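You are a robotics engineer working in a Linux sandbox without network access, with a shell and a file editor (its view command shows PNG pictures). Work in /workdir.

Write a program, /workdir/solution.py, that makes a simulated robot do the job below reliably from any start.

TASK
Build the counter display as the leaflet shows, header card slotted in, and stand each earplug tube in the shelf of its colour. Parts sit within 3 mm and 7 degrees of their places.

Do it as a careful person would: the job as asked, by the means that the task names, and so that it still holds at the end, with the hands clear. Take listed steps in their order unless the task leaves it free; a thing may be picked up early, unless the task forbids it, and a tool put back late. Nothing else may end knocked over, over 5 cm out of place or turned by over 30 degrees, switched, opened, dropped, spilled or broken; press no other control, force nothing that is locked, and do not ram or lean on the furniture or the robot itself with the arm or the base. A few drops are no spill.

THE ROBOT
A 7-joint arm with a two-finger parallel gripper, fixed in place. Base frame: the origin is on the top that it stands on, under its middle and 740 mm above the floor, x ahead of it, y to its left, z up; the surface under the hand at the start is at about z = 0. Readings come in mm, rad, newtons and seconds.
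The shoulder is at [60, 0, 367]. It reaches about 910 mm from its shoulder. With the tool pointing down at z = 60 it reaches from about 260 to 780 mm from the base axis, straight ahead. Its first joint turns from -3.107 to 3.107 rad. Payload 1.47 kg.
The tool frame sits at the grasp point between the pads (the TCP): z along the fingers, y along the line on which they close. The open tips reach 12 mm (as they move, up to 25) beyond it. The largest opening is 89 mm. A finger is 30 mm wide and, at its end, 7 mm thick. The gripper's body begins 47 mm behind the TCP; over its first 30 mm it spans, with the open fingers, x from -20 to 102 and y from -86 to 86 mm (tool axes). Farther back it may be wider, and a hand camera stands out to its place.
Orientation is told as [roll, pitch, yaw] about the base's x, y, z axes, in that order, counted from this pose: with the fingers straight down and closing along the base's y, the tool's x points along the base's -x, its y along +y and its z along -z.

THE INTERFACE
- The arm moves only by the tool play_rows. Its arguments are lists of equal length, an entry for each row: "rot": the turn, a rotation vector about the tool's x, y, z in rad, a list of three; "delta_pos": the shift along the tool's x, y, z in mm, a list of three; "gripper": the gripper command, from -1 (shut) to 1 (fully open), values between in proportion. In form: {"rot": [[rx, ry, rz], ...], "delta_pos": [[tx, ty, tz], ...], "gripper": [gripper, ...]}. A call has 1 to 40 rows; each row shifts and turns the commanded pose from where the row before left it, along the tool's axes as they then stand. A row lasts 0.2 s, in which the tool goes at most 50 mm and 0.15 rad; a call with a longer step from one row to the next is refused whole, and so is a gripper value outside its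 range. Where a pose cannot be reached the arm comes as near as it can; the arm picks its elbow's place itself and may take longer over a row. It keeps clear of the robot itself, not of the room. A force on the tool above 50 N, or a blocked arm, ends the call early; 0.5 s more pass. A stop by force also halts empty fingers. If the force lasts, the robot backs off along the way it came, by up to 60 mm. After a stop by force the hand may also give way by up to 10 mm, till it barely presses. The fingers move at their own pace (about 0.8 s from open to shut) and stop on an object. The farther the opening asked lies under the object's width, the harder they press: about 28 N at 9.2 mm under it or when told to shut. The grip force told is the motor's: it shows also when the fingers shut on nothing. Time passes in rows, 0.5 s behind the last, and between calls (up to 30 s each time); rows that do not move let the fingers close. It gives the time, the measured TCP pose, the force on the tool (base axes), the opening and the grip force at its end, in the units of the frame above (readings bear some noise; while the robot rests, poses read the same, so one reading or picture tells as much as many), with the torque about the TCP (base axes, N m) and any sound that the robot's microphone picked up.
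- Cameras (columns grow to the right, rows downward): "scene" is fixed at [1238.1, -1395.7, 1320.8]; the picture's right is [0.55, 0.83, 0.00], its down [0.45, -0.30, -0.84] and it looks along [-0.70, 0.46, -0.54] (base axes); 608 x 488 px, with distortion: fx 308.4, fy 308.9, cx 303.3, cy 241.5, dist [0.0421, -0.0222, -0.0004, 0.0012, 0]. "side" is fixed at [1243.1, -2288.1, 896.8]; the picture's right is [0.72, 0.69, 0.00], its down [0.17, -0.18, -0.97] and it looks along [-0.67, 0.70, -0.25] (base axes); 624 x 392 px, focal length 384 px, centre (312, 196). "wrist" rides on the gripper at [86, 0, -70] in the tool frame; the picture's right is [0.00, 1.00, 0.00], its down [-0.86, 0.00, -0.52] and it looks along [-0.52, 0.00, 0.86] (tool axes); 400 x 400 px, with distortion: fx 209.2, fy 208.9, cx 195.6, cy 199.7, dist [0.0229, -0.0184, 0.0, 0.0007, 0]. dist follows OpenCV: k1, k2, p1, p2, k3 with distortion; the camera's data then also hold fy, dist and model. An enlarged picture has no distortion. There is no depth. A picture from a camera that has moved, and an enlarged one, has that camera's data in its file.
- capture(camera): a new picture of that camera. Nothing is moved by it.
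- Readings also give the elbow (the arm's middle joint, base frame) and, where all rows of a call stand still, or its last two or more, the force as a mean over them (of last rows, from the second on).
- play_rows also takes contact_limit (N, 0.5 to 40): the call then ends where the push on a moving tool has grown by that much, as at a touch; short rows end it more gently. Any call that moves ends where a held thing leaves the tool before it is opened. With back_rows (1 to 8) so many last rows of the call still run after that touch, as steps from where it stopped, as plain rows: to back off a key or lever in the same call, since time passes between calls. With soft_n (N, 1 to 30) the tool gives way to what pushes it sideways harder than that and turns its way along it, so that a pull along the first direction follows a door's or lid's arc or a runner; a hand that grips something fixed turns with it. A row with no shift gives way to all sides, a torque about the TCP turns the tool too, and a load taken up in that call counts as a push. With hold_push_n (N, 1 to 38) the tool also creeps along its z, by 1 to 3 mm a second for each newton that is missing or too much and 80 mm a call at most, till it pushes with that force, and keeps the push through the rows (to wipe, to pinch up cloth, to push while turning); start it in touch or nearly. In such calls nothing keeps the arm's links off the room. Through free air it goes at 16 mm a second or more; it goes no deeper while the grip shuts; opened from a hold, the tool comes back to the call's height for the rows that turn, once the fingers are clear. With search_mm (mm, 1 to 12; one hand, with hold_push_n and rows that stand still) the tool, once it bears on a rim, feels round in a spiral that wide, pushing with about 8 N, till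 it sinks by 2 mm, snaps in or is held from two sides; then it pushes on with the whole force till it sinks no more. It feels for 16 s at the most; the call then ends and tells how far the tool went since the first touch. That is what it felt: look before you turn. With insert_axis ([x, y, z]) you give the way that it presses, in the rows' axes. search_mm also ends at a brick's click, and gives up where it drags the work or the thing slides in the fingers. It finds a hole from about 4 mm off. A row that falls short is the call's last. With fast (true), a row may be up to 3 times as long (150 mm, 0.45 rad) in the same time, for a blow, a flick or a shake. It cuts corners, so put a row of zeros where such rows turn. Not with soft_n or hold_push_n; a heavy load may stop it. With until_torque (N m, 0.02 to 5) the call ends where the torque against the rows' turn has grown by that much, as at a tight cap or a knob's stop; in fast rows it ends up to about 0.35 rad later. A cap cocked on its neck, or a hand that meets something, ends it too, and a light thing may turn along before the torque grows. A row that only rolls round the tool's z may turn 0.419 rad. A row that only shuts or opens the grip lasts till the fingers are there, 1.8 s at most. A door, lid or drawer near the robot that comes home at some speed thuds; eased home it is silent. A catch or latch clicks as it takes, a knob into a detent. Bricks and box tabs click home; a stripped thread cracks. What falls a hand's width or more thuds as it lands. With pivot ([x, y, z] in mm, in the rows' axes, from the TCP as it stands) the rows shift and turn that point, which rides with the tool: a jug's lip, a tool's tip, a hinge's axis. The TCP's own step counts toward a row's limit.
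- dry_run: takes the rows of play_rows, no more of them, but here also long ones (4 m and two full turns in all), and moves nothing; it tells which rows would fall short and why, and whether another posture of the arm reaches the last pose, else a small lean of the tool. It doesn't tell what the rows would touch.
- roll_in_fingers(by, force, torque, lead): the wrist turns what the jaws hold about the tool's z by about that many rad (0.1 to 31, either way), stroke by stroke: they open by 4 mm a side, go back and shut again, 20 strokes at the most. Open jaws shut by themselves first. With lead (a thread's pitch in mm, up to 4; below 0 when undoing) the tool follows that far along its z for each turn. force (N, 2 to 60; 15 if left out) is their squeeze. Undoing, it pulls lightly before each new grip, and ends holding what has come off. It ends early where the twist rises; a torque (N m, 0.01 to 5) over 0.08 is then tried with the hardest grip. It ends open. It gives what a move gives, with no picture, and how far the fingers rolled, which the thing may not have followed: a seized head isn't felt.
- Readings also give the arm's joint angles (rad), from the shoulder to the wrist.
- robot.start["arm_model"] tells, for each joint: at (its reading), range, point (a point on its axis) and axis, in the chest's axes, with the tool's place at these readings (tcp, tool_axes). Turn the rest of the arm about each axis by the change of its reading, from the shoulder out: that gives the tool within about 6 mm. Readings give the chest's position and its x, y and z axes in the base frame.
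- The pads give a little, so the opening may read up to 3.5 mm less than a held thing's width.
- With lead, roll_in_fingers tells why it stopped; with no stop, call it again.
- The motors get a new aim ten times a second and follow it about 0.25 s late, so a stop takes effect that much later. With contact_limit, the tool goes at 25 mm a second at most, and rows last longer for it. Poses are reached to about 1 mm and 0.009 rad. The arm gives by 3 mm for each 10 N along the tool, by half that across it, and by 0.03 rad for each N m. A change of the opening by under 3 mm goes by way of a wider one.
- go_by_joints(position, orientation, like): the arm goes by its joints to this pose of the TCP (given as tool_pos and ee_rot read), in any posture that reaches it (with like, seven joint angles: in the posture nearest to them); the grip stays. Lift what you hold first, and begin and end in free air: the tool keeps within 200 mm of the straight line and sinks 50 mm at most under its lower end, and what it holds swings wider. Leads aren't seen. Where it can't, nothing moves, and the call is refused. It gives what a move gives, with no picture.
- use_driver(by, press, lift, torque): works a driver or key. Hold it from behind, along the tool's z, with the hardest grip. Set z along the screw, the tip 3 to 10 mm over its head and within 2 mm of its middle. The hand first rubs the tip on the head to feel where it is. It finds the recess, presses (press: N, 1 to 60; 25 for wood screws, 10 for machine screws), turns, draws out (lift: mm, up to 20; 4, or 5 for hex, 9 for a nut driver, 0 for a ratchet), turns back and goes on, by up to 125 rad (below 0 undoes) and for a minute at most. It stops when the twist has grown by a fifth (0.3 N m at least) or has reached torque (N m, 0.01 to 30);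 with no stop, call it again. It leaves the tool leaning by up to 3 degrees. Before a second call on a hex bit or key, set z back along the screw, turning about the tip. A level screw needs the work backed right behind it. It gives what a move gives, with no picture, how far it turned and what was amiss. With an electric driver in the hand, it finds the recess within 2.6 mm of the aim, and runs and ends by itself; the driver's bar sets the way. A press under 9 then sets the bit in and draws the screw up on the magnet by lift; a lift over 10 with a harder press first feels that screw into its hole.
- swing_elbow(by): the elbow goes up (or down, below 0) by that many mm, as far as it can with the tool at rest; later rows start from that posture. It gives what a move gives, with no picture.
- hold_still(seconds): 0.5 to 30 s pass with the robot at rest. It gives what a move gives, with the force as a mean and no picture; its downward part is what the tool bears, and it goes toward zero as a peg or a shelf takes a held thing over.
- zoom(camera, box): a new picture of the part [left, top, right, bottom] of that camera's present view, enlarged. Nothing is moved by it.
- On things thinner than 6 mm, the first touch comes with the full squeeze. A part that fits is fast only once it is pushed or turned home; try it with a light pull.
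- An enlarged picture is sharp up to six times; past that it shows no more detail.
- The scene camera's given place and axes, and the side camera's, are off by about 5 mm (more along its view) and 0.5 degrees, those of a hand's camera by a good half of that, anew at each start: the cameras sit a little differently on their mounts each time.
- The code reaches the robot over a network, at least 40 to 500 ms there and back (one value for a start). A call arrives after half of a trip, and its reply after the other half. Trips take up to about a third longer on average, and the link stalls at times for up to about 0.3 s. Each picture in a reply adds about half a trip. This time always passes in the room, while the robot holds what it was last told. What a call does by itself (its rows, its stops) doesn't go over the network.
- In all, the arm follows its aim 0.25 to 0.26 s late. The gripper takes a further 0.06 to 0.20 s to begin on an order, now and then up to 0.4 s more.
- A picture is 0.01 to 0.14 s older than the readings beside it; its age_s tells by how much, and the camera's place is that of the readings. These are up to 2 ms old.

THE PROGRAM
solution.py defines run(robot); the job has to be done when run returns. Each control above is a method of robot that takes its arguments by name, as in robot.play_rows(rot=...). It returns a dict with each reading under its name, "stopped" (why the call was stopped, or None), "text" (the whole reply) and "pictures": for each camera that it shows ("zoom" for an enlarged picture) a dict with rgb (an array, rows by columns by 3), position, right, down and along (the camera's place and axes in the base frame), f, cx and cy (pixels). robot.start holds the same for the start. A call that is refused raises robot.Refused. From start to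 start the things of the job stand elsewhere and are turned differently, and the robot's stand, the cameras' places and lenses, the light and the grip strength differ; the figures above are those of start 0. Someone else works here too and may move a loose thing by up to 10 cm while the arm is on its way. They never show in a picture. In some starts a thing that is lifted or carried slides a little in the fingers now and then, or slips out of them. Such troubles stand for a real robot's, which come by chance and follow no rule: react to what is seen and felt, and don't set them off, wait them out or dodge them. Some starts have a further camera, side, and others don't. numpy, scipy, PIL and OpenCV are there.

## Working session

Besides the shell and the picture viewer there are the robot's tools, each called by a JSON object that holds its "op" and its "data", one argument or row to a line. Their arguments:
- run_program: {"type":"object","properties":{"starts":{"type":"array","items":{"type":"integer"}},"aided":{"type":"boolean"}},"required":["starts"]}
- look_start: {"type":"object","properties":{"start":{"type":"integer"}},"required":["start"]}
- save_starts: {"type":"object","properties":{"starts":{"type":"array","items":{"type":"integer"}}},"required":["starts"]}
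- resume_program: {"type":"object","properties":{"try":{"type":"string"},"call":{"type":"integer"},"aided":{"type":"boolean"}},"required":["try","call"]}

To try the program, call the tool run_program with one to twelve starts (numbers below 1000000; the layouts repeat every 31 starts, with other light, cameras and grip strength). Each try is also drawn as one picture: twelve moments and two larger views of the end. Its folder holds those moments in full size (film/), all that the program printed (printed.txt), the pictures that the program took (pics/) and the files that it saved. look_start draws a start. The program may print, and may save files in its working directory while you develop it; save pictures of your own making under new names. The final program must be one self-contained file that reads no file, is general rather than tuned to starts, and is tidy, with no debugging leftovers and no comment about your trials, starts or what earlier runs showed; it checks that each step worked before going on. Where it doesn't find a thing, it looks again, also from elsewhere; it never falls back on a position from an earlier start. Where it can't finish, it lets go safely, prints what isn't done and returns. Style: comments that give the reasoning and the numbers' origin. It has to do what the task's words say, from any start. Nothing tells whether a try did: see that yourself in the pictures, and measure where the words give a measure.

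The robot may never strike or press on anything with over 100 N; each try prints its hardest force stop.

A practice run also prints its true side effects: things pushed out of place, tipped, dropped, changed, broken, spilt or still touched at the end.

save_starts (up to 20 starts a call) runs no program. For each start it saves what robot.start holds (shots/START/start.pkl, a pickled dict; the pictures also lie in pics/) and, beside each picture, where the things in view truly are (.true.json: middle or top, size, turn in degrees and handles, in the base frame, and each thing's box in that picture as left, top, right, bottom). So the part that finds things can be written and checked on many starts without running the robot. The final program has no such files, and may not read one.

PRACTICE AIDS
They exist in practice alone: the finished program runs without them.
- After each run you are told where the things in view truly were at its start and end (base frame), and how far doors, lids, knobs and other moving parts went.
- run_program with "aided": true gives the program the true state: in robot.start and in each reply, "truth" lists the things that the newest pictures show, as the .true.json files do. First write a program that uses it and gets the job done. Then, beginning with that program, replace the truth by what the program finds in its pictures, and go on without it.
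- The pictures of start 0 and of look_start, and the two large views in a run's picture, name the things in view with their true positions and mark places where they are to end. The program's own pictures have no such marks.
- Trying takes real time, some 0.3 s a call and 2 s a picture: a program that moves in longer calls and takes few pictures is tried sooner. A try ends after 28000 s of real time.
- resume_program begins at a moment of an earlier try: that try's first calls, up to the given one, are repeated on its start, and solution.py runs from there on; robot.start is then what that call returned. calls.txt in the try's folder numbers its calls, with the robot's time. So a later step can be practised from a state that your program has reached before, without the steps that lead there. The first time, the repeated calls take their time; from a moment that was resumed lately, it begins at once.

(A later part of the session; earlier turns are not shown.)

```bash
cd /workdir && cat src/e_parts.py src/f_find.py
```

```text
# ---------------------------------------------------------------------------
# The parts.  Sizes are measured from close-up pictures of them.  The board's frame has
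# its origin on the table under the plinth's middle, x to the right and y to the leaflet.
# ---------------------------------------------------------------------------
COLOURS = ("red", "green", "blue")
BOARD_TOP, PLINTH_TOP, SLOT_FLOOR = 11.0, 27.0, 16.0
SLOT_X = 75.0                                     # of the plinth's, the shelves' and the card's slots
STEPS = ((-46.0, 24.0), (-8.0, 49.0), (30.0, 74.0))  # a side's tabs (y) and the steps under them (z)
FORK_Y, FORK_FLOOR, NOTCH_TOP = 57.0, 100.0, 22.0
HOLES_X, HOLE_DEPTH, HOLE_RADIUS = (-40.0, 0.0, 40.0), 12.0, 9.8
SHELF_HALF = np.array([90.0, 17.0, 7.5])
TUBE_RADIUS, TUBE_HALF, TUBE_SEAM = 9.0, 23.5, 10.5
SIDE_HOLDERS_X, CARD_HOLDER = (-170.0, -250.0), (-210.0, 112.0)


def block(*span):
    return Boxes.of(span).corners()[0]


def prism(outline, low, high):
    return np.array([(x, y, z) for x, y in outline for z in (low, high)])


def circle(radius, count=24):
    angles = np.arange(count) * 2 * np.pi / count
    return radius * np.column_stack([np.cos(angles), np.sin(angles)])


SHELF_OUTLINE = np.array([circle(3, 12)[(3 * k + i) % 12] + corner * (SHELF_HALF[:2] - 3)
                          for k, corner in enumerate(((1, 1), (-1, 1), (-1, -1), (1, -1))) for i in range(4)])
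BOARD = (-340, 340, -140, 140, 0, BOARD_TOP)
RACKS = ((110.5, 321, -126.4, -94, BOARD_TOP, 21.6), (-299.7, -131.2, -126.4, -94, BOARD_TOP, 21.6))
HOLDERS = tuple((x - 12, x + 12, -73, 73, BOARD_TOP, 21) for x in SIDE_HOLDERS_X) + (
    (-260, -158, 102, 123, BOARD_TOP, 23),)
PLINTH = (-95, 95, -80, 80, BOARD_TOP, PLINTH_TOP)
FITTINGS = Boxes.of(*RACKS, *HOLDERS, PLINTH, (-105, 105, -90, 90, BOARD_TOP, 19))
BOARD_SHAPES = [("warm", block(*BOARD[:4], BOARD_TOP - 0.1, BOARD_TOP))] + [("cold", block(*r)) for r in RACKS]
PLINTH_SHAPES = [("brown", block(*PLINTH))] + [
    ("dark", block(x - 3.7, x + 3.7, -66.3, 66.3, PLINTH_TOP - 0.6, PLINTH_TOP - 0.5)) for x in (-SLOT_X, SLOT_X)]
ROBOT_BOXES = Boxes.of((-150, 139, -134, 217, 0, 104), (8, 112, -52, 52, 104, 430))  # its plate and column
TABLE = Boxes.of((-1500, 1500, -1500, 1500, -100, 0))
WALL = Boxes.of((-900, 900, 390, 490, 0, 1200))

# The leaflet's frame: origin where its sheet, leaning back by 30 degrees, would meet the table.
SHEET = pose(axes=turn(EX * np.pi / 3))
LEAFLET_BOXES = Boxes.of((-211, 211, 4, 306, -8, 0)).at(SHEET) + Boxes.of((-211, 211, 5, 197, 0, 6))
DRAWINGS = [apply(SHEET, prism(outline, -0.1, 0)) for outline in (
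    ((60, 17), (141, 17), (141, 86), (60, 86)),                            # the display from above
    ((-137, 37), (-93, 17), (-64, 39), (-68, 77), (-114, 93), (-121, 68)),  # the finished display
    ((-197, 220), (-140, 197), (-105, 224), (-162, 249)))]                 # the plinth
STEP_DRAWINGS = apply(SHEET, block(-205, 205, 100, 280, -0.1, 0))
DRAWN_ROWS = (31.5, 48.0, 64.5)  # of the three shelves in the view from above, front to back


class Thing:
    """A loose part: its pose is None while it isn't known; `last` is where it last stood in a holder or left the hand.

    boxes, corners, edges: its solid, its convex hull and its edges.
    marks: a few points that tell its poses apart; inside: points that show its colour.
    sway: the lever (mm) with which a turn about each of its axes shows.
    depth: how far it goes down from where it may first touch the display."""
    swing = 0.06     # by about how much it turns when it slides in the fingers
    steepest = 0.85  # the most that the tool may lean when it sets the thing in
    sure = 0.24      # the share of its edges that shows when it is there; a wrong place gives half of that

    def __init__(self, colour=None):
        self.colour, self.pose, self.last, self.placed = colour, None, None, False

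    def lose(self):
        self.pose, self.placed = None, False

    def alike(self, T):
        """The poses that can't be told from T."""
        return T[None]

    def lookalikes(self, T):
        """The poses that only a close look tells from T."""
        return [T]

    def __str__(self):
        return f"{self.colour or ''} {type(self).__name__.lower()}".strip()


class Side(Thing):
    """Origin in the middle of its foot, x across its thickness, y towards the post."""
    boxes = Boxes.of(*[(-2.5, 2.5, y - 19, 65, 0, z) for y, z in STEPS],
                     *[(-2.5, 2.5, y - 8, y + 8, z, z + 14) for y, z in STEPS], (-2.5, 2.5, 49, 65, 74, 130))
    corners = prism(((-65, 0), (65, 0), (65, 130), (49, 130), (-65, 33)), -2.5, 2.5)[:, [2, 0, 1]]
    edges = plate([(-65, 0), (65, 0), (65, 130), (59, 130), (59, 100), (55, 100), (55, 130), (49, 130)] + [
        (y + dy, z + dz) for y, z in STEPS[::-1]
        for dy, dz in ((19, 0), (8, 0), (8, 12), (6, 14), (-6, 14), (-8, 12), (-8, 0), (-19, 0))],
        2.5, 2.5, np.array([EY, EZ, EX]))
    marks, sway = np.array([(0, -65, 0), (0, 65, 0), (0, 57, 130.0)]), np.array([80, 65, 65])
    depth, seated_within, steepest = PLINTH_TOP - SLOT_FLOOR, 4.0, 1.25


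class Card(Thing):
    """Origin in the middle of its foot, the print facing -y."""
    boxes = Boxes.of((-95, 95, -1.5, 1.5, 12, 80), (-50, 50, -1.5, 1.5, 0, 12))
    corners = prism(((-95, 12), (-50, 0), (50, 0), (95, 12), (95, 80), (-95, 80)), -1.5, 1.5)[:, [0, 2, 1]]
    edges = plate([(x * way, z) for way in (1, -1) for x, z in (
        (50, 0), (50, 12), (72, 12), (72, 22), (78, 22), (78, 12), (95, 12), (95, 80))[::way]],
        1.5, 4.0, np.array([EX, EZ, -EY]))
    marks, sway = np.array([(-95, 0, 60), (95, 0, 60), (0, 0, 0.0)]), np.array([40, 95, 95])
    # Seen edgeways, it doesn't show whether it has slid in the fingers; but once it is
    # well inside the forks it may be let go, and a picture from the front tells the rest.
    depth, seated_within = 40.0, 27.0

    def __str__(self):
        return "header card"


class Shelf(Thing):
    """Origin in its middle, x along it, the holes facing +z."""
    boxes = Boxes([np.eye(4)], [SHELF_HALF])
    corners = prism(SHELF_OUTLINE, -SHELF_HALF[2], SHELF_HALF[2])
    edges = np.vstack([plate(SHELF_OUTLINE, SHELF_HALF[2], 3.0)]
                      + [rim(circle(HOLE_RADIUS) + (x, 0), SHELF_HALF[2] - 1, (90, 90)) for x in HOLES_X])
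    marks, sway = np.array([(-90, 0, -10), (90, 0, -10), (0, 0, 20.0)]), np.array([17, 90, 90])
    inside = grid(np.linspace(-86, 86, 9), (-13, 0, 13), [SHELF_HALF[2] - 1]).reshape(-1, 3)
    depth, seated_within, sure = 14.0, 2.5, 0.3
    rests = (0.0, 0.0, 0.0, np.pi / 2)  # turns about its y in which a search by colour begins

    def alike(self, T):
        return np.array([T, T @ pose(axes=turn(EZ * np.pi))])

    def lookalikes(self, T):
        """A coloured strip may be any of its long faces, level or rolled."""
        return [T @ pose(axes=turn(EX * i * np.pi / 8)) for i in range(16)]


class Tube(Thing):
    """Origin in the middle of its body, z towards the cap with its ring."""
    boxes = Boxes.of((-8.3, 8.3, -8.3, 8.3, -TUBE_HALF, TUBE_HALF), (-4, 4, -4, 4, TUBE_HALF, TUBE_HALF + 7))
    corners = prism(circle(TUBE_RADIUS), -TUBE_HALF, TUBE_HALF)
    edges = np.vstack([uprights(circle(TUBE_RADIUS), -22.5, 22.2),
                       rim(circle(8.0), -23.5, (-90, -45)), rim(circle(TUBE_RADIUS), -22.5, (-45, 0), (1, 1)),
                       rim(circle(7.5), 23.7, (90, 45)), rim(circle(TUBE_RADIUS), 22.2, (45, 0), (1, 1)),
                       *[rim(circle(TUBE_RADIUS), TUBE_SEAM + z, (0, 0)) for z in (-0.6, 0.6)]])
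    marks, sway = np.outer((-TUBE_HALF, TUBE_HALF), EZ), np.array([20, 20, np.inf])
    inside = np.vstack([prism(circle(6.5, 4), -20, 20), prism(circle(6.5, 4), -7, 7), prism([(0, 0)], -14, 14)])
    depth, seated_within, sure, swing = HOLE_DEPTH, 5.0, 0.4, 0.25
    rests = (0.0, 0.0, 0.9, np.pi / 2)

    def alike(self, T):
        """Turned about its axis; if it leans or lies, beginning where its y is level."""
        first = np.arctan2(T[2, 1], T[2, 0]) if abs(T[2, 2]) < 0.98 else 0.0
        return np.array([T @ pose(axes=turn(EZ * (first + i * np.pi / 12))) for i in range(24)])

    def lookalikes(self, T):
        """Its cap may be at either end, but it can't stand on the ring."""
        return [guess for guess in (T, T @ pose(axes=turn(EX * np.pi))) if guess[2, 2] > -0.8]


# ---------------------------------------------------------------------------
# Finding things in sets of pictures
# ---------------------------------------------------------------------------
SLIDING = (20, 20, 0.1, 1e-4, 1e-4, 0.1)  # the leeway of a thing that lies flat


def seen_values(pictures, covers, images, points):
    """Each picture's value at the points, 0 where they are hidden or out of view."""
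    values = []
    for picture, cover, image in zip(pictures, covers, images):
        pixels, depth = picture.project(points)
        column, row = (np.clip(pixels[..., i] + 0.5, 0, cover.shape[1 - i] - 1).astype(int) for i in (0, 1))
        seen = (np.abs(pixels[..., 0] - column) < 1) & (np.abs(pixels[..., 1] - row) < 1) & (depth > 15)
        seen &= cover[row, column] > depth - 3
        values.append(image[row, column] * (seen if image.ndim == 2 else seen[..., None]))
    return values


def agreement(values):
    """From -1 to 1: how well the pictures that have a say agree; a lone one counts for little."""
    return sum(values) / (sum(np.abs(v) for v in values) + 1.2)


def find_board(pictures):
    """Slides the board's plan, wood with grey racks on it, over a map of where wood is seen."""
    cell, span = 6.0, np.arange(-1020, 1021, 6.0)
    points = grid(span, span, [BOARD_TOP])[:, :, 0]
    images = [(2 * p.feature("wood") - 1) * (1 - sum(p.feature(c) for c in COLOURS)) for p in pictures]
    wood = agreement(seen_values(pictures, [p.depths(ROBOT_BOXES) for p in pictures], images, points))
    window, best = grid(*[np.arange(-70, 71) * cell] * 2, [BOARD_TOP - 1])[:, :, 0], (0.0, None)
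    for yaw in np.radians(np.arange(-180, 180, 4)):
        local = window @ turn(EZ * yaw)
        edge = Boxes.of(BOARD).distance(local)[..., 0]
        plan = np.where(edge < 0, 1.0, np.where(edge < 30, -2.0, 0.0))
        plan[(Boxes.of(*RACKS).distance(local + 5 * EZ) < 0).any(-1)] = -4.0
        match = cv2.filter2D(wood, -1, plan / np.abs(plan).sum(), borderType=cv2.BORDER_CONSTANT)
        if match.max() > best[0]:
            best = match.max(), level(*points.reshape(-1, 3)[match.argmax(), :2], yaw)
    if best[0] < 0.15:
        return None
    board = fit(pictures, BOARD_SHAPES, best[1], SLIDING, (25, 15, 8, 5), ROBOT_BOXES, spacing=6)
    return board.pose if board.share > 0.2 else None


def find_leaflet(pictures, board, hiding):
    """Seeks the leaflet behind the board by its three darkest drawings."""
    inner = np.vstack([d.mean(0) + share * (d[::2] - d.mean(0)) for d in DRAWINGS for share in (0.3, 0.75)])
    outer = np.vstack([d.mean(0) + 1.35 * (d[::2] - d.mean(0)) for d in DRAWINGS])
    guesses = np.array([board @ level(*g) for g in grid(
        np.arange(-180, 181, 9), np.arange(130, 281, 7), np.arange(-0.24, 0.25, 0.08)).reshape(-1, 3)])
    front = [p for p in pictures if apply(inv(board @ level(0, 175, 0) @ SHEET), p.camera[:3, 3])[2] > 120]
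    covers = [p.depths(hiding) for p in front]
    images = [np.clip(4 * (p.light - ndimage.maximum_filter(p.light, 45)) + 1.6, -1, 1) for p in front]

    def paper(points):
        return agreement(seen_values(front, covers, images, placed(guesses, points))).mean(1)

    if not front:
        return None
    guess = guesses[(paper(outer) - paper(inner)).argmax()]
    leaflet = fit(front, [("dark", d) for d in DRAWINGS], guess, SLIDING, (12, 8, 4, 3), hiding, spacing=4)
    return leaflet.pose if leaflet.share > 0.4 else None


def read_order(pictures, leaflet, hiding):
    """The shelves' colours from front to back, as the leaflet's view from above shows them."""
    rows = apply(leaflet @ SHEET, grid(np.arange(68, 135, 4.0), DRAWN_ROWS, [0.0])[:, :, 0])
    images = [np.stack([p.feature(c) for c in COLOURS], -1) for p in pictures]
    counts = sum(seen_values(pictures, [p.depths(hiding) for p in pictures], images, rows)).sum(0)
    order = [COLOURS[i] for i in counts.argmax(1)]
    return order if len(set(order)) == 3 and (counts.max(1) > 0.6 * counts.sum(1) + 2).all() else None


class ColourSearch:
    """Finds shelves and tubes as the places that show their colour from every direction."""

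    def __init__(self, pictures, hiding, space):
        self.pictures, self.hiding = pictures, hiding
        self.covers = [p.depths(hiding) for p in pictures]
        self.votes = []
        for picture in pictures:
            colours = np.stack([picture.feature(c) for c in COLOURS], -1)
            # A pixel of another part's colour has no say: that part may stand in front.
            self.votes.append(np.where(colours > 0.5, 1, np.where(colours.max(2, keepdims=True) > 0.5, 0, -1)).astype(np.int8))
        self.space = space[self.score(space).max(1) > 0.2]
        self.random = np.random.default_rng(0)

    def score(self, points, channel=slice(None)):
        return agreement(seen_values(self.pictures, self.covers, [v[..., channel] for v in self.votes], points))

    def explain(self, corners, channel=slice(None)):
        """Colour inside this solid's outline is accounted for and points to nothing else."""
        for picture, vote in zip(self.pictures, self.votes):
            pixels, depth = picture.project(corners)
            if depth.min() > 15:
                mask = np.zeros(vote.shape[:2], np.uint8)
                cv2.fillConvexPoly(mask, cv2.convexHull(pixels.round().astype(np.int32)), 1)
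                mask = cv2.dilate(mask, np.ones((5, 5))) > 0
                vote[mask, channel] = np.minimum(vote[mask, channel], 0)

    def guesses(self, thing):
        """Poses in which the thing would fill a patch of its colour, by a random search; none if there is no patch."""
        channel, count = COLOURS.index(thing.colour), 3000
        seeds = self.space[self.score(self.space, channel) > 0.3]
        if len(seeds) < 3:
            return []
        poses = np.tile(np.eye(4), (count, 1, 1))
        poses[:, :3, :3] = (turn(np.outer(self.random.uniform(0, 2 * np.pi, count), EZ))
                            @ turn(np.outer(self.random.choice(thing.rests, count), EY)))
        poses[:, :3, 3] = self.random.choice(seeds, count)
        for spread in (8, 6, 5, 4, 3, 2, 1.5, 1, 0):
            points = placed(poses, thing.inside)
            scores = np.where(points[..., 2] > 0, self.score(points, channel), -1).mean(1)
            poses = np.repeat(poses[np.argsort(-scores)[:int(5 + 5 * spread)]], 16, 0)
            noise = self.random.normal(0, 0.6 * spread, (len(poses), 6))
            noise[::16] = 0
            poses[:, :3, :3] = poses[:, :3, :3] @ turn(noise[:, 3:] / np.maximum(thing.sway, 20))
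            poses[:, :3, 3] += noise[:, :3]
        return [guess for T in poses[::16] for sunk in (0, 5, 10) for guess in thing.lookalikes(shifted(T, -sunk * EZ))
                if scores.max() > 0.25]

    def find(self, thing, match):
        """The thing's pose or None.  `match` fits its edges; a patch that is something else is passed over."""
        edges = EdgeSearch(self.pictures, thing, self.hiding)
        for _ in range(4):
            if not (guesses := self.guesses(thing)):
                break
            seen = match(edges, guesses, 4.0)
            real = plausible(thing, seen, self.hiding)
            self.explain(apply(seen.pose if real else guesses[0], thing.corners), COLOURS.index(thing.colour))
            if real:
                return seen.pose
        return None


def tumbled(plate, spread, count=100000):
    """Random poses in which a side or the card lies about flat, near where it was last known to be."""
    random, middle = np.random.default_rng(int(spread)), plate.marks.mean(0)
    normal = np.eye(3)[np.ptp(plate.corners, axis=0).argmin()]
    poses = np.array([pose(axes=turning(normal, way * EZ)) @ pose(-middle) for way in (1, -1)])[random.integers(2, size=count)]
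    leans = 0.12 * random.standard_cauchy((count, 1)) * unit(random.normal(size=(count, 3)) * [1, 1, 0])
    poses = moved(moved(poses, 0, np.outer(random.uniform(0, 2 * np.pi, count), EZ), np.zeros(3)), 0, leans, np.zeros(3))
    poses[:, :2, 3] += apply(plate.last, middle)[:2] + random.normal(0, spread, (count, 2))
    poses[:, 2, 3] += random.uniform(0, PLINTH_TOP, count) - placed(poses, plate.corners)[..., 2].min(1)
    return poses


def apart(thing, A, B):
    """How far the thing moves from the one pose to the other."""
    return np.linalg.norm(apply(A, thing.marks) - apply(B, thing.marks), axis=1).max()


def plausible(thing, seen, hiding):
    """What is real shows its edges and rests on something."""
    corners = apply(seen.pose, thing.corners)
    return seen.share > 0.5 * thing.sure and corners[:, 2].min() > -5 and (hiding + TABLE).distance(corners).min() < 7


def still_there(pictures, thing, hiding):
    seen = EdgeSearch(pictures, thing, hiding).best(thing.pose, 2.5, FLAT)
    return (seen.share > 0.7 * thing.sure and apart(thing, seen.pose, thing.pose) < 3
            and coloured_share(pictures, thing, seen.pose, hiding) > 0.6)


def coloured_share(pictures, thing, T, hiding):
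    """How much of what should be seen of the thing shows its colour."""
    covers, points = [p.depths(hiding) for p in pictures], apply(T, thing.inside)
    seen = sum(seen_values(pictures, covers, [np.ones(p.light.shape) for p in pictures], points)).sum()
    return sum(seen_values(pictures, covers, [p.feature(thing.colour) for p in pictures], points)).sum() / seen if seen else 1.0
```

```bash
cd /workdir && cat src/g_plan.py
```

```text
# ---------------------------------------------------------------------------
# Ways to hold each part and to put it down.  A hold is the tool's pose in the part's frame.
# In a square hold the pads come down parallel to the part; from any other hold, in which
# the pads turn the part as they close, it is only put down again, somewhere handier.
# ---------------------------------------------------------------------------
Hold = collections.namedtuple("Hold", "tool width square")
Holds = collections.namedtuple("Holds", "tools costs width span")  # span: the width that open fingers must clear
SLACKS = (13.0, 8.0)  # by how much the fingers open wider than that: as a rule, and where it is tight


def pad_tips(width):
    return np.array([(x, y, tip_reach(width)) for x in (-15, 15) for y in (-width / 2, width / 2)])


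def squared(tool, middle):
    """What becomes of a hold when the pads close; `middle` is a point midway between the gripped faces."""
    grip, closing = apply(tool, (0, 0, 18)), tool[:3, 1]
    k = np.abs(closing).argmax()
    grip[k] = middle[k]
    return pose(grip, turning(closing, np.eye(3)[k] * np.sign(closing[k])) @ tool[:3, :3]) @ pose((0, 0, -18))


def on_face(face, width, x, tilt, depth, roll=0.0):
    """The tool comes down on a face and closes along its y; the higher finger gets `depth` below it."""
    axes = tool_axes(0, tilt, roll)
    tips = pad_tips(width) @ axes.T
    higher = max(tips[0::2, 2].min(), tips[1::2, 2].min())
    return face @ pose((x - tips[:, 0].mean(), -tips[:, 1].mean(), -depth - higher), axes)


def face_holds(kind, faces, width, xs, tilts, depths, rolls=(0.0,), cost=0.0, offset=0.0):
    """Those of all combinations in which only the pads touch the part.  Deep and central ones are best.

    With an offset the hand keeps that far to the side to which it is rolled, and the pads draw the part over."""
    options = list(itertools.product(faces, xs, tilts, depths, rolls))
    tools = np.array([on_face(face, width, *rest) @ pose(-offset * np.sign(rest[-1]) * EY) for face, *rest in options])
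    costs = np.array([cost + (x / 40) ** 2 + ((depths[0] - depth) / 6) ** 2 + abs(roll) for _, x, _, depth, roll in options])
    span = width + 2.0 * any(rolls) + 2.4 * offset
    free = np.min([hand_boxes(span + slack).clearance(tools, kind.boxes, 3) for slack in SLACKS], 0) > 0.9
    return Holds(tools[free], costs[free], width, span)


def face(middle, normal, along):
    return pose(middle, np.column_stack([along, np.cross(normal, along), normal]))


def tube_holds(skew=0.0):
    """At any angle to its axis, with the pads' middle or, where the floor is near, with their tips.

    The pads grip from `low` upward, which leaves the lower end free for the hole."""
    tools, costs, line, tip = [], [], np.arange(-70, 70, 0.5), tip_reach(18)
    for tilt in sorted({*range(-24, 25, 2), -9, -7, 7, 9}) * np.array(0.1):
        axes = tool_axes(0, tilt)
        way = np.sign(axes[0, 2])
        shifts = [] if skew else [-axes[0, 2] * (tip - 12)]
        if abs(tilt) > 0.5:
            shifts += [way * (beyond - (way * pad_tips(18) @ axes[0]).max()) for beyond in (6.5, 4.5)]
        for (i, x), low, angle in itertools.product(enumerate(shifts), (0, 6, -8), {skew, -skew}):
            axis = np.column_stack([np.full_like(line, -x), 0 * line, line]) @ axes
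            gripped = line[(np.abs(axis[:, 0]) < 15) & (np.abs(axis[:, 2] - tip + 19) < 19)]
            length = min(np.ptp(gripped), TUBE_HALF - low)
            grip = pose((0, 0, low + length / 2))
            tools.append(grip @ pose(axes=turn(EX * angle)) @ inv(grip) @ pose((x, 0, low - gripped.min()), axes))
            costs.append(max(0, 20 - length) / 12 + abs(low) / 20 + 0.3 * (0 < i == len(shifts) - 1) + (3 + 2 * skew) * bool(skew))
    return Holds(np.array(tools), np.array(costs), 18.0, 18 / np.cos(skew) + 30 * np.tan(skew))


TILTS = (0, 0.15, -0.15, 0.3, -0.3, 0.45, -0.45, 0.6, -0.6, 0.8, -0.8)
STEEP = (0, 0.35, -0.35, 0.6, -0.6, 0.8, -0.8, 0.95, -0.95)
SHELF_TOP, SHELF_BOTTOM = (face(way * SHELF_HALF * EZ, way * EZ, EX) for way in (1, -1))
SHELF_EDGES = [face(way * SHELF_HALF * EY, way * EY, EX) for way in (1, -1)]
POSTS, THIRD_TABS, FIRST_TABS, SECOND_TABS, CARD_FACES = (
    [face(np.add(middle, way * half * normal), way * normal, heading * along) for way in (1, -1) for heading in (-1, 1)]
    for middle, half, normal, along in (((0, 57, 104), 2.5, EX, EZ), ((0, 43.5, 72), 2.5, EX, EZ), ((0, -46, 19), 2.5, EX, EY),
                                        ((0, -8, 31.5), 2.5, EX, EY), ((0, 0, 40), 1.5, EY, EX)))
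CARD_ENDS = [face((95 * way, 0, 46), way * EX, heading * EZ) for way in (1, -1) for heading in (1, -1)]
HOLDS = {
    # A side is taken over its top step, above its centre of mass, with the camera looking along the steps.
    # If it has fallen flat, it is taken across its post, aslant, so that it can be stood up; or, only
    # to bring it into the open, between its foot and a tab.
    Side: [face_holds(Side, [face((0, 17, 74), EZ, -EY)], 5, (0, -8), (0, 0.15, -0.15, 0.3, 0.45, -0.45, 0.7), (18, 14)),
           face_holds(Side, POSTS, 16, (0, 6, -6), STEEP, (9, 5), cost=2),
           face_holds(Side, THIRD_TABS, 43, (0, 4, -4), STEEP, (9, 5), cost=2),
           face_holds(Side, FIRST_TABS, 38, (0, 5, -5, 10, -10), TILTS[:9], (9, 5), cost=3),
           face_holds(Side, SECOND_TABS, 63, (0, 5, -5, 10, -10), TILTS[:9], (9, 5), cost=3)],
    # A card that has fallen flat is taken across its height, stood on end in its holder, and taken by that end.
    Card: [face_holds(Card, [face((0, 0, 80), EZ, way * EX) for way in (1, -1)], 3, (0, 45, -45), TILTS, (24,)),
           face_holds(Card, CARD_ENDS, 3, (0, 20, -20), STEEP, (30,), cost=2),
           face_holds(Card, CARD_FACES, 80, (0, 25, -25), STEEP, (7, 3.2), cost=2)],
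    Shelf: [face_holds(Shelf, [SHELF_TOP], 34, (0, 22, -22, 45, -45, 66, -66), TILTS, (12, 9, 6, 3)),
            face_holds(Shelf, [SHELF_BOTTOM], 34, (0, 30, -30, 60, -60), STEEP, (13, 8), cost=2),
            face_holds(Shelf, SHELF_EDGES, 15, (0, 30, -30, 60, -60), TILTS[:7], (20, 12), cost=2),
            face_holds(Shelf, [SHELF_TOP, SHELF_BOTTOM], 34, (0, 30, -30, 60, -60), TILTS[:9], (9, 6, 3),
                       (0.1, -0.1, 0.2, -0.2, 0.28, -0.28, 0.4, -0.4), cost=3),
            face_holds(Shelf, [SHELF_TOP, SHELF_BOTTOM], 34, (0, 30, -30), TILTS[:5], (7, 5, 3),
                       (0.2, -0.2, 0.3, -0.3, 0.4, -0.4, 0.48, -0.48, 0.56, -0.56), cost=5, offset=6)],
    Tube: [tube_holds(), tube_holds(0.3), tube_holds(0.55)]}

# A way to put a thing down: its poses in the board's frame, the height of what bears it, what it costs to get
# on from there, the hold that has to be free for that, and how near to its full depth it has to get.
Lie = collections.namedtuple("Lie", "poses height cost onward within")
OPEN_SPOTS = ((BOARD_TOP, grid([-300, -210, 150, 185, 220, 255, 290], np.arange(-55, 111, 33)).reshape(-1, 2)),
              (0.0, [(x, -185) for x in range(-100, 301, 50)]))


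def lies(kind, axes, cost, onward=None, spots=OPEN_SPOTS, yaws=np.arange(12) * np.pi / 6, sunk=0.0):
    corners = kind.corners @ axes.T
    under = pose(-np.append((corners.min(0) + corners.max(0))[:2] / 2, corners[:, 2].min() + sunk), axes)
    return [Lie(np.array([level(x, y, yaw, height) @ under for x, y in places for yaw in yaws]), height, cost, onward,
                sunk / 2 or np.inf) for height, places in spots]


def side_lies(way):
    onward = Hold(on_face(POSTS[1 - way], 16, 0, 0.8, 5), 16, True)
    return lies(Side, turn(-way * EY * np.pi / 2), 6, onward, OPEN_SPOTS + ((PLINTH_TOP, [(x, 0) for x in (-25, 0, 25)]),))


def card_lies(way):
    """On end in one of the holders, or flat."""
    on_end, onward = turn(way * EY * np.pi / 2), Hold(on_face(CARD_FACES[1 - way], 80, 0, 0.95, 3.2), 80, True)
    return (lies(Card, on_end, 5, None, [(23.0, [CARD_HOLDER])], (0, np.pi), 12)
            + lies(Card, on_end, 7, None, [(21.0, grid(SIDE_HOLDERS_X, (-25, 0, 25)).reshape(-1, 2))], (-np.pi / 2, np.pi / 2), 10)
            + lies(Card, turn(way * EX * np.pi / 2), 14, onward))


def shelf_lies(way):
    """A shelf on its edge is let go at a slant, so that it drops flat.  One on its face is turned over by way of its end."""
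    onward = Hold(on_face(SHELF_TOP, 34, 0, way * 0.8, 12), 34, True)
    return lies(Shelf, turn(way * EX * 0.6), 4) + lies(Shelf, turn(way * EY * np.pi / 2), 5, onward)


def tube_lies(way):
    """Laid down so that a slanting grasp from its cap's end can stand it up."""
    return lies(Tube, turn(way * EY * np.pi / 2), 5, Hold(pose((-22 * way, 0, 22), tool_axes(0, 0.7 * way)), 18, True))


LIES = {Side: side_lies(1) + side_lies(-1), Card: card_lies(1) + card_lies(-1),
        Shelf: lies(Shelf, np.eye(3), 0) + shelf_lies(1) + shelf_lies(-1)
        + lies(Shelf, turn(EX * np.pi), 12, Hold(on_face(SHELF_BOTTOM, 34, 0, 0.8, 13), 34, True)),
        Tube: lies(Tube, np.eye(3), 0) + tube_lies(1) + tube_lies(-1)}

# ---------------------------------------------------------------------------
# What stands where, and which grasps and places are free
# ---------------------------------------------------------------------------
BACK_OFF, LIFT = 55.0, 35.0  # from a grasp along the fingers, which clears every part; straight up
PUTTING_DOWN = 4.0           # the cost of a second grasp, where a tool that leans by 1 rad costs 1
Grasp = collections.namedtuple("Grasp", "frame approach hold opening cost")
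Place = collections.namedtuple("Place", "pose final within")


def backed(tools, by=BACK_OFF):
    return tools @ pose((0, 0, -by))


class World:
    def __init__(self, kinematics, board):
        self.kinematics, self.board, self.plinth = kinematics, board, board
        self.leaflet = board @ level(0, 175, 0)  # it stands behind the board; this does until it has been seen
        self.sides, self.shelves, self.tubes, self.parts = [Side(), Side()], [], [], []
        self.card = Card()
        self.failed = []  # the tool's poses in grasps and insertions that came to nothing

    def follow(self, leaflet, order):
        """Takes the shelves' order from the leaflet."""
        self.leaflet = leaflet
        for thing, T in zip(self.sides + [self.card], self.holders(self.sides[0]) + self.holders(self.card)):
            thing.pose = thing.last = T
        self.shelves = [Shelf(colour) for colour in order]
        self.tubes = [Tube(colour) for colour in order[::-1] for _ in HOLES_X]  # the top shelf first
        self.parts = self.sides + self.shelves + [self.card]

    def holders(self, plate):
        """How the sides or the card stand in the holders that are fixed to the board."""
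        places = [CARD_HOLDER] if plate is self.card else [(x, 0) for x in SIDE_HOLDERS_X]
        return [self.board @ level(*place, 0, BOARD_TOP) for place in places]

    def shift(self, board, plinth):
        """What stands on the board or the plinth goes along with it."""
        for thing in self.parts + self.tubes:
            if thing.placed:
                thing.pose = plinth @ inv(self.plinth) @ thing.pose
            elif thing.pose is not None and self.height_at(thing.pose[:3, 3]):
                thing.pose = board @ inv(self.board) @ thing.pose
        self.board, self.plinth = board, plinth

    def height_at(self, point):
        """Of the table, the board or the plinth."""
        x, y, _ = np.abs(apply(inv(self.board), point))
        return max([0.0] + [box[5] for box in (BOARD, PLINTH) if x < box[1] and y < box[3]])

    @property
    def floor(self):
        return TABLE + Boxes.of(BOARD).at(self.board)

    def solids(self, *without, leaflet=True):
        """Everything that stands on the table or the board."""
        boxes = ROBOT_BOXES + (FITTINGS + WALL).at(self.board) + (LEAFLET_BOXES if leaflet else NOTHING).at(self.leaflet)
        for thing in self.parts + self.tubes:
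            if thing.pose is not None and thing not in without:
                boxes += thing.boxes.at(thing.pose)
        return boxes

    def hiding(self, *without, leaflet=True):
        return self.solids(*without, leaflet=leaflet) + Boxes.of(BOARD).at(self.board)

    def resting(self, thing, T):
        """The nearest pose in which the thing rests squarely on what is under it."""
        middle, T = apply(T, thing.marks.mean(0)), thing.alike(T)[0]
        k = np.abs(T[2, :3]).argmax()
        T = pose(middle, turning(T[:3, k] * np.sign(T[2, k]), EZ) @ T[:3, :3]) @ pose(-thing.marks.mean(0))
        return raised(T, self.height_at(middle) - apply(T, thing.corners)[:, 2].min())

    def match(self, search, guesses, reach):
        """The pose that fits the edges best; one that rests squarely unless it fits clearly worse."""
        free = search.best(guesses, reach)
        square = search.best(self.resting(search.thing, free.pose), reach + 2, FLAT)
        return square if square.score > 0.88 * free.score else free

    def seat(self, part):
        """Where a side, a shelf or the card belongs, by the leaflet."""
        if part is self.card:
            return self.plinth @ level(0, FORK_Y, 0, SLOT_FLOOR + FORK_FLOOR - NOTCH_TOP)
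        if part in self.sides:
            return self.plinth @ level((SLOT_X, -SLOT_X)[self.sides.index(part)], 0, 0, SLOT_FLOOR)
        y, z = STEPS[self.shelves.index(part)]
        return self.plinth @ level(0, y, 0, SLOT_FLOOR + z + SHELF_HALF[2])

    def seats(self, thing):
        """All free poses in which the thing is in its place, and what each costs."""
        if thing in self.tubes:
            shelf = next(shelf for shelf in self.shelves if shelf.colour == thing.colour)
            seats = [shelf.pose @ pose((x, 0, SHELF_HALF[2] - HOLE_DEPTH + TUBE_HALF)) for x in HOLES_X]
        else:
            seats = [self.seat(part) for part in (self.sides if thing in self.sides else [thing])]
        others = [other.pose for other in self.parts + self.tubes
                  if type(other) is type(thing) and other is not thing and other.pose is not None]
        seats = np.reshape([thing.alike(seat) for seat in seats if all(gap(seat, T)[0] > 15 for T in others)], (-1, 4, 4))
        # The farther slot is filled first, which leaves the easier one for whatever happens to the second side.
        far = np.linalg.norm(seats[:, :2, 3], axis=1)
        return seats, (far.max(initial=0) - far) / 50 * (thing in self.sides)

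    def loose(self):
        return [thing for thing in self.shelves + self.tubes if not thing.placed and thing.pose is not None]

    def in_the_way(self, part):
        """Loose things that stand where the part goes, or that the finished display would shut in."""
        display = sum((other.boxes.at(self.seat(other)) for other in self.parts), NOTHING)
        for thing in self.loose():
            room = thing.boxes.clearance([thing.pose], display, 100)[0]
            if thing is not part and room < 100:
                solids = self.solids(*self.parts, *self.tubes) + display
                if room < 8 or (thing in self.tubes and self.grasp_costs(thing, HOLDS[Tube][0], solids)[1].min() > 2):
                    yield thing

    def spots(self, thing, ways):
        """For each way to put the thing down, the best free poses and what each costs."""
        solids, spots = self.hiding(thing), []
        for lie in ways:
            poses, taller = self.board @ lie.poses, solids.corners()[..., 2].max(1) > lie.height + 0.5
            room = thing.boxes.clearance(poses, Boxes(solids.poses[taller], solids.halves[taller]), 60)
            costs = lie.cost + ((np.linalg.norm(poses[:, :2, 3], axis=1) - 520) / 250) ** 2 + (60 - room) / 30
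            poses, costs = poses[room > 18], costs[room > 18]
            if lie.onward:
                costs += self.rate(poses @ lie.onward.tool, lie.onward.width, lie.onward.width + SLACKS[0], self.solids(thing)) / 2
            best = np.argsort(costs)[:min(100, np.isfinite(costs).sum())]
            spots.append((lie, poses[best], costs[best] + PUTTING_DOWN))
        return spots

    def rate(self, tools, width, opening, solids, above=LIFT, steepest=1.05):
        """The cost of opening or shutting the fingers at each tool pose; infinite if it can't be done.

        A pose that has failed before costs extra, so that another way gets its turn."""
        cost = np.arccos(np.clip(-tools[:, 2, 2], -1, 1)) ** 2
        cost[cost > steepest ** 2] = np.inf
        for failed in self.failed:
            cost += 2 * np.exp(-(((tools - failed)[:, :3] / [0.4, 0.4, 0.4, 12]) ** 2).sum((1, 2)))
        for poses, gape in ((tools, width), (tools, opening), (backed(tools, 25), opening), (backed(tools), opening),
                            (raised(tools, above), width)):
            if len(left := np.flatnonzero(np.isfinite(cost))):
                hand = hand_boxes(min(gape, FULL_OPENING))
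                # The tips may just touch what is under them, but nothing beside them.
                room = hand.clearance(raised(poses[left], 2), solids + ROBOT_BOXES.grown(10), 8)
                height = hand.clearance(poses[left], self.floor + solids, 1.5)
                cost[left] += np.where((room > 1.5) & (height > -0.5), (8 - room) ** 2 / 60 + 2 * (1.5 - height), np.inf)
        for poses in (tools, backed(tools), raised(tools, above)):
            if len(left := np.flatnonzero(np.isfinite(cost))):
                q, reached = self.kinematics.inverse(poses[left])
                # Near a stretched or folded elbow, or the end of the wrist's turn, little is left to correct with.
                strain = np.maximum(0, np.column_stack([0.9 - q[:, 3], 3 * (q[:, 3] - 3.0), np.abs(q[:, 6]) - 2.7]))
                cost[left] += np.where(reached, 0.5 * strain.sum(1) + 0.3 * np.abs(q[:, 2]), np.inf)
        return cost

    def best_place(self, thing, hold, seats, spots, solids, limit=np.inf):
        """The cheapest place for a thing in this hold and its cost, or None if none is under the limit."""
        opening, best = hold.width + SLACKS[-1], None
        if hold.square and seats:
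            tools = seats[0] @ hold.tool
            costs = self.rate(tools, hold.width, opening, solids, thing.depth + 25, thing.steepest)
            costs += seats[1] + 1.5 * (1 - tools[:, 2, 2] ** 2)
            if costs.min(initial=np.inf) < limit:
                best, limit = Place(seats[0][costs.argmin()], True, thing.seated_within), costs.min()
        for lie, poses, prices in spots() if limit > PUTTING_DOWN else ():
            for drop in (0, 4, 8):  # the fingers may reach below the thing
                cheap = prices + drop / 4 < limit
                costs = self.rate(raised(poses[cheap], drop) @ hold.tool, hold.width, opening, solids) + prices[cheap] + drop / 4
                if costs.min(initial=np.inf) < limit:
                    best, limit = Place(raised(poses[cheap][costs.argmin()], drop), False, lie.within), costs.min()
                    break
        return best, limit

    def grasp_costs(self, thing, holds, solids):
        """The best opening and the cost for each of the thing's frames and each hold."""
        frames, openings = thing.alike(thing.pose), np.minimum(holds.span + np.array(SLACKS), FULL_OPENING)
        tools = (frames[:, None] @ holds.tools).reshape(-1, 4, 4)
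        costs = np.array([self.rate(tools, holds.width, opening, solids) + 0.4 * i for i, opening in enumerate(openings)])
        costs = costs.reshape(len(openings), len(frames), -1) + holds.costs
        return openings[costs.argmin(0)], costs.min(0)

    def plan(self, thing, aside=False, without=()):
        """The grasp that is cheapest together with the place that it allows, or None."""
        solids, frames, best, least = self.solids(thing, *without), thing.alike(thing.pose), None, np.inf
        seats, spots = None if aside else self.seats(thing), functools.cache(lambda: self.spots(thing, LIES[type(thing)]))
        for holds in HOLDS[type(thing)]:
            square = holds.span == holds.width
            if holds.costs.min() + PUTTING_DOWN * (not square) >= least:
                continue
            openings, costs = self.grasp_costs(thing, holds, solids)
            for h in np.argsort(costs.min(0))[:120]:
                f, tool = costs[:, h].argmin(), holds.tools[h]
                if costs[f, h] >= least:
                    break
                hold = Hold(tool if square else squared(tool, np.zeros(3)), holds.width, square)
                place, cost = self.best_place(thing, hold, seats, spots, solids, least - costs[f, h])
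                if place:
                    least = costs[f, h] + cost
                    best = Grasp(frames[f], tool, hold, openings[f, h], least)
        return best
```

```bash
cd /workdir && cat src/h_work.py
```

```text
# ---------------------------------------------------------------------------
# Moving about and looking
# ---------------------------------------------------------------------------
class Scout:
    """Takes the hand from place to place and keeps the world up to date from what it sees."""

    def __init__(self, robot):
        self.robot, self.arm = robot, Arm(robot)
        self.raw = robot.start["pictures"]["wrist"]
        self.lens = Lens(self.raw, self.arm.tool)
        self.world, self.surveys = None, 0
        self.held, self.hold = None, None  # the thing in the fingers, and how it sits there

    def moving_boxes(self):
        """The hand and what it holds, in the tool's frame, with room for that to slide by 15 mm."""
        boxes = hand_boxes(self.arm.opening)
        for slide in (0, 15) if self.held else ():
            boxes += self.held.boxes.at(pose(slide * EZ) @ inv(self.hold.tool))
        return boxes

    def obstacles(self):
        """Before the board is known, anything may stand on the table; a lost part may still be where it was."""
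        if not self.world:
            return ROBOT_BOXES + TABLE.grown(200)
        lost = [part.boxes.at(part.last) for part in self.world.parts if part.pose is None and part.last is not None]
        return sum(lost, self.world.solids(self.held) + self.world.floor)

    def travel(self, target):
        """Up, over and down by the joints, no higher than is needed to pass everything by 15 mm."""
        kinematics, moving, obstacles = self.arm.kinematics, self.moving_boxes(), self.obstacles()

        def room(a, b):
            count = 3 + int(np.abs(b - a).max() / 0.03)
            return moving.clearance(kinematics.forward(np.linspace(a, b, count))[0], obstacles, 15).min()

        def ladder(T, q):
            """Postures above this one, drawn a little towards the middle of the reach, and the room on the way."""
            inward = unit(T[:3, 3] * [1, 1, 0]) * np.clip(480 - np.hypot(*T[:2, 3]), -100, 100) / 400
            heights = np.array([25, 55, 90, 140, 200])
            above, reached = kinematics.inverse([shifted(T, h * EZ + max(0, h - 90) * inward) for h in heights])
            spare = 1.5 - min(2.5, room(q, q))
            return [(0, q, np.inf)] + [(h, up, room(q, up) + spare) for h, up in zip(heights[reached], above[reached])
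                                       if np.abs(up - q).max() < 1.5]

        (goal,), (reached,) = kinematics.inverse(target)
        if not reached:
            raise NoWay("a pose is out of reach")
        start, best = self.arm.joints, (-np.inf, None)
        if np.abs(goal - start).max() < 0.02:
            return self.arm.jump(target, goal)
        for (_, a, first), (_, b, last) in sorted(itertools.product(ladder(self.arm.aim, start), ladder(target, goal)),
                                                  key=lambda pair: pair[0][0] + pair[1][0]):
            least = room(a, b) if min(first, last) > 0 else min(first, last)
            if least > best[0]:
                best = least, [start, a, b, goal]
            if least >= 15:
                break
        if best[0] < 1:
            raise NoWay("there is no free way")
        # Short stretches keep the arm's own way close to the one that was checked.
        stops = [q for a, b in itertools.pairwise(best[1])
                 for q in np.linspace(a, b, 1 + int(np.ceil(np.abs((b - a) / STRETCH).max())))[1:]]
        for q in stops[:-1]:
            self.arm.jump(kinematics.forward(q[None])[0][0], q)
        self.arm.jump(target, goal)

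    def picture(self, around=None):
        """The wrist camera's whole view or, enlarged, the part around some points."""
        self.arm.play([], rest=1)  # a picture may be older than the last move
        size = np.array(self.raw["rgb"].shape[1::-1])
        low, high = np.zeros(2), size
        if around is not None:
            local = apply(inv(self.arm.tool @ self.lens.mount), around)
            pixels = local[:, :2] / np.maximum(local[:, 2:], 1) * self.raw["f"] + [self.raw["cx"], self.raw["cy"]]
            pixels = np.clip(pixels, 0, size)
            width = np.clip(np.ptp(pixels, axis=0).max() + 50, 100, size.min())
            low = np.clip((pixels.min(0) + pixels.max(0) - width) / 2, 0, size - width)
            high = low + width
        reply = self.robot.zoom(camera="wrist", box=[int(v) for v in (*low, *high)])
        return Picture(reply["pictures"]["zoom"], self.lens, self.arm.tool, self.arm.opening)

    def view(self, camera, target, headings=None, around=None):
        """A picture of the target from about the given place, or None if the hand can't get there."""
        headings = np.arange(16) * np.pi / 8 if headings is None else headings
        axes = np.array([tool_axes(heading, tilt) for heading in headings for tilt in np.arange(-0.3, 1.01, 0.13)])
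        outward = unit(camera * [1, 1, 0]) * np.sign(480 - np.hypot(*camera[:2]))
        for shift in range(0, 200, 30):
            tools = np.array([pose(camera + shift * outward - R @ self.lens.mount[:3, 3], R) for R in axes])
            # The fingers fill the lower part of the picture, so the target is put above its middle.
            seen = unit(np.array([apply(inv(tool @ self.lens.mount), target) for tool in tools]))
            off = np.arccos(np.clip(seen @ unit(np.array([0, -0.25, 1])), -1, 1))
            q, reached = self.arm.kinematics.inverse(tools)
            free = self.moving_boxes().clearance(tools, self.obstacles() + ROBOT_BOXES.grown(10), 18) >= 18
            cost = np.where(reached & free & (off < 0.35) & (q[:, 3] > 0.6) & (q[:, 3] < 3.05),
                            3 * off + np.abs(q[:, 2]) + 0.15 * np.abs(q - self.arm.joints).sum(1), np.inf)
            if cost.min() < np.inf:
                try:
                    self.travel(tools[cost.argmin()])
                    return self.picture(around)
                except NoWay:
                    continue
        return None

    def views(self, board, pairs, **options):
        """Pictures for pairs of a camera's place and a target in the board's frame."""
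        pictures = [self.view(apply(board, camera), apply(board, target), **options) for camera, target in pairs]
        return [picture for picture in pictures if picture]

    def overview(self, board, shift=0.0):
        """Two rows of places above the board, from which everything is seen from several sides."""
        places = ((330, -170), (330, 70), (140, 70), (140, -170), (-60, -170), (-60, 70), (-260, 70), (-220, -60))
        return self.views(board, [((x + shift, y + shift / 2, 390), (0.95 * x, 0.5 * y - 20, 0)) for x, y in places])

    def get_bearings(self):
        """Finds the board, measures the camera's mounting on it, reads the leaflet and finds the loose things."""
        self.arm.open_to(FULL_OPENING)
        self.arm.move(shifted(self.arm.aim, max(0, 400 - self.arm.aim[2, 3]) * EZ))
        pictures, board = [], None
        for bearings in ((0.7, 0.0, -0.7), (-1.4, -0.35, 0.35, 1.4), (2.1, -2.1)):
            for bearing in bearings:
                self.travel(pose((60 + 330 * np.cos(bearing), 330 * np.sin(bearing), 400), tool_axes(bearing, 0.5)))
                pictures.append(self.picture())
            self.lens.balance(pictures)
            board = find_board(pictures)
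            if board is not None:
                break
        else:
            raise Failed("the board was not found")
        self.world = world = World(self.arm.kinematics, board)
        pictures += self.overview(board)
        # The mounting error turns with the hand, so views of the plinth from four sides show it.
        close = []
        for heading in np.arange(-1, 3) * np.pi / 2:
            close += self.views(board, [((20 + 90 * np.cos(heading), -50 + 70 * np.sin(heading), 300), (20, -60, 20))],
                                headings=turn_of(board)[2] + heading + np.array([-0.3, 0, 0.3]),
                                around=apply(board, block(-130, 170, -140, 90, 11, 27)))
        world.board = world.plinth = fit(pictures + close, BOARD_SHAPES + PLINTH_SHAPES, board, SLIDING, (10, 5, 3, 2),
                                         ROBOT_BOXES, (4, 4, 6, 0.008, 0.008, 0.008), 4).pose
        self.check_plinth(close, world.hiding())
        for shift in (50, -50, None):
            hiding = world.hiding(leaflet=False)
            leaflet = find_leaflet(pictures, world.board, hiding)
            order = leaflet is not None and read_order(pictures, leaflet, hiding)
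            if order:
                world.follow(leaflet, order)
                return self.locate(pictures)
            if shift:
                pictures += self.views(world.board, [((x + shift, -40, 330), (x, 230, 70)) for x in (-90, 90)])
        raise Failed("the leaflet could not be read")

    def survey(self):
        """Looks everything over anew, each time from somewhat other places."""
        self.surveys += 1
        self.arm.open_to(FULL_OPENING)
        pictures = self.overview(self.world.board, (45, 0, -45)[self.surveys % 3])
        self.check_plinth(pictures, self.world.hiding(), 2.5)
        self.locate(pictures)

    def locate(self, pictures):
        """Finds the loose shelves and tubes that are not where they were, and a side or the card if it has been lost."""
        world = self.world
        for thing in world.loose():
            if not still_there(pictures, thing, world.hiding(thing)):
                thing.lose()
        lost = [plate for plate in world.sides + [world.card] if plate.pose is None]
        for plate in lost:
            plate.pose = self.find_plate(plate, pictures)
        loose = [thing for thing in world.shelves + world.tubes if thing.pose is None]
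        space = grid(np.arange(-480, 520, 7.0), np.arange(-330, 290, 7.0), np.arange(6, 150, 8.0)).reshape(-1, 3)
        search = ColourSearch(pictures, world.hiding(), apply(world.board, space))
        for drawing in DRAWINGS[:2] + [STEP_DRAWINGS]:
            search.explain(apply(world.leaflet, drawing))
        for thing in world.shelves + world.tubes + [world.card]:
            if thing.pose is not None:
                search.explain(apply(thing.pose, thing.corners), COLOURS.index(thing.colour or "blue"))
        for thing in loose:
            thing.pose = search.find(thing, world.match)
        for thing in lost + loose:
            if thing.pose is not None and (thing.pose[2, 2] < 0.9999 or thing.last is not None):
                self.look_closely(thing)

    def find_plate(self, plate, pictures):
        """A side or the card is sought by its edges: where it was, where it may stand, and fallen over."""
        world = self.world
        hiding = world.hiding()
        for other in world.sides:  # so that one side isn't taken for the other
            hiding += NOTHING if other.pose is None else other.boxes.at(other.pose).grown(6)
        search = EdgeSearch(pictures, plate, hiding)
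        seen = max([search.best([plate.last, *world.holders(plate), *world.seats(plate)[0]], 5.0)]
                   + [search.best(tumbled(plate, spread + self.surveys), 7.0) for spread in (50, 110)], key=lambda seen: seen.score)
        if plate is world.card and seen.pose[:3, 0] @ plate.last[:3, 0] < 0:
            seen = seen._replace(pose=seen.pose @ pose(axes=turn(EZ * np.pi)))  # it topples without turning round
        return seen.pose if plausible(plate, seen, hiding) else None

    def look_closely(self, thing):
        """For a thing that leans or has fallen: its exact pose, and on which side its cap or its holes are."""
        middle, height = apply(thing.pose, thing.marks.mean(0)), 150 + np.ptp(thing.corners, axis=0).max() / 2
        pictures = [self.view(middle + (*offset, height), middle, around=apply(thing.pose, thing.corners))
                    for offset in circle(75, 3)]
        if pictures := [picture for picture in pictures if picture]:
            hiding = self.world.hiding(thing)
            search = EdgeSearch(pictures, thing, hiding)
            seen = max((self.world.match(search, T, 5.0) for T in thing.lookalikes(thing.pose)), key=lambda seen: seen.score)
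            thing.pose = seen.pose if plausible(thing, seen, hiding) else None

    def check_plinth(self, pictures, hiding, noise=0.0):
        """The board can slide on the table, and the plinth has some play between its corner blocks."""
        world, leeway = self.world, (3, 3, 0.1, 1e-4, 1e-4, 0.01)
        board = fit(pictures, BOARD_SHAPES, world.board, leeway, (5, 3, 1.5), hiding)
        plinth = fit(pictures, PLINTH_SHAPES, world.plinth, leeway, (5, 3, 1.5), hiding)
        world.shift(board.pose if board.share > 0.5 and gap(board.pose, world.board)[0] > noise + 1 else world.board,
                    plinth.pose if plinth.share > 0.4 and gap(plinth.pose, world.plinth)[0] > noise else world.plinth)
```

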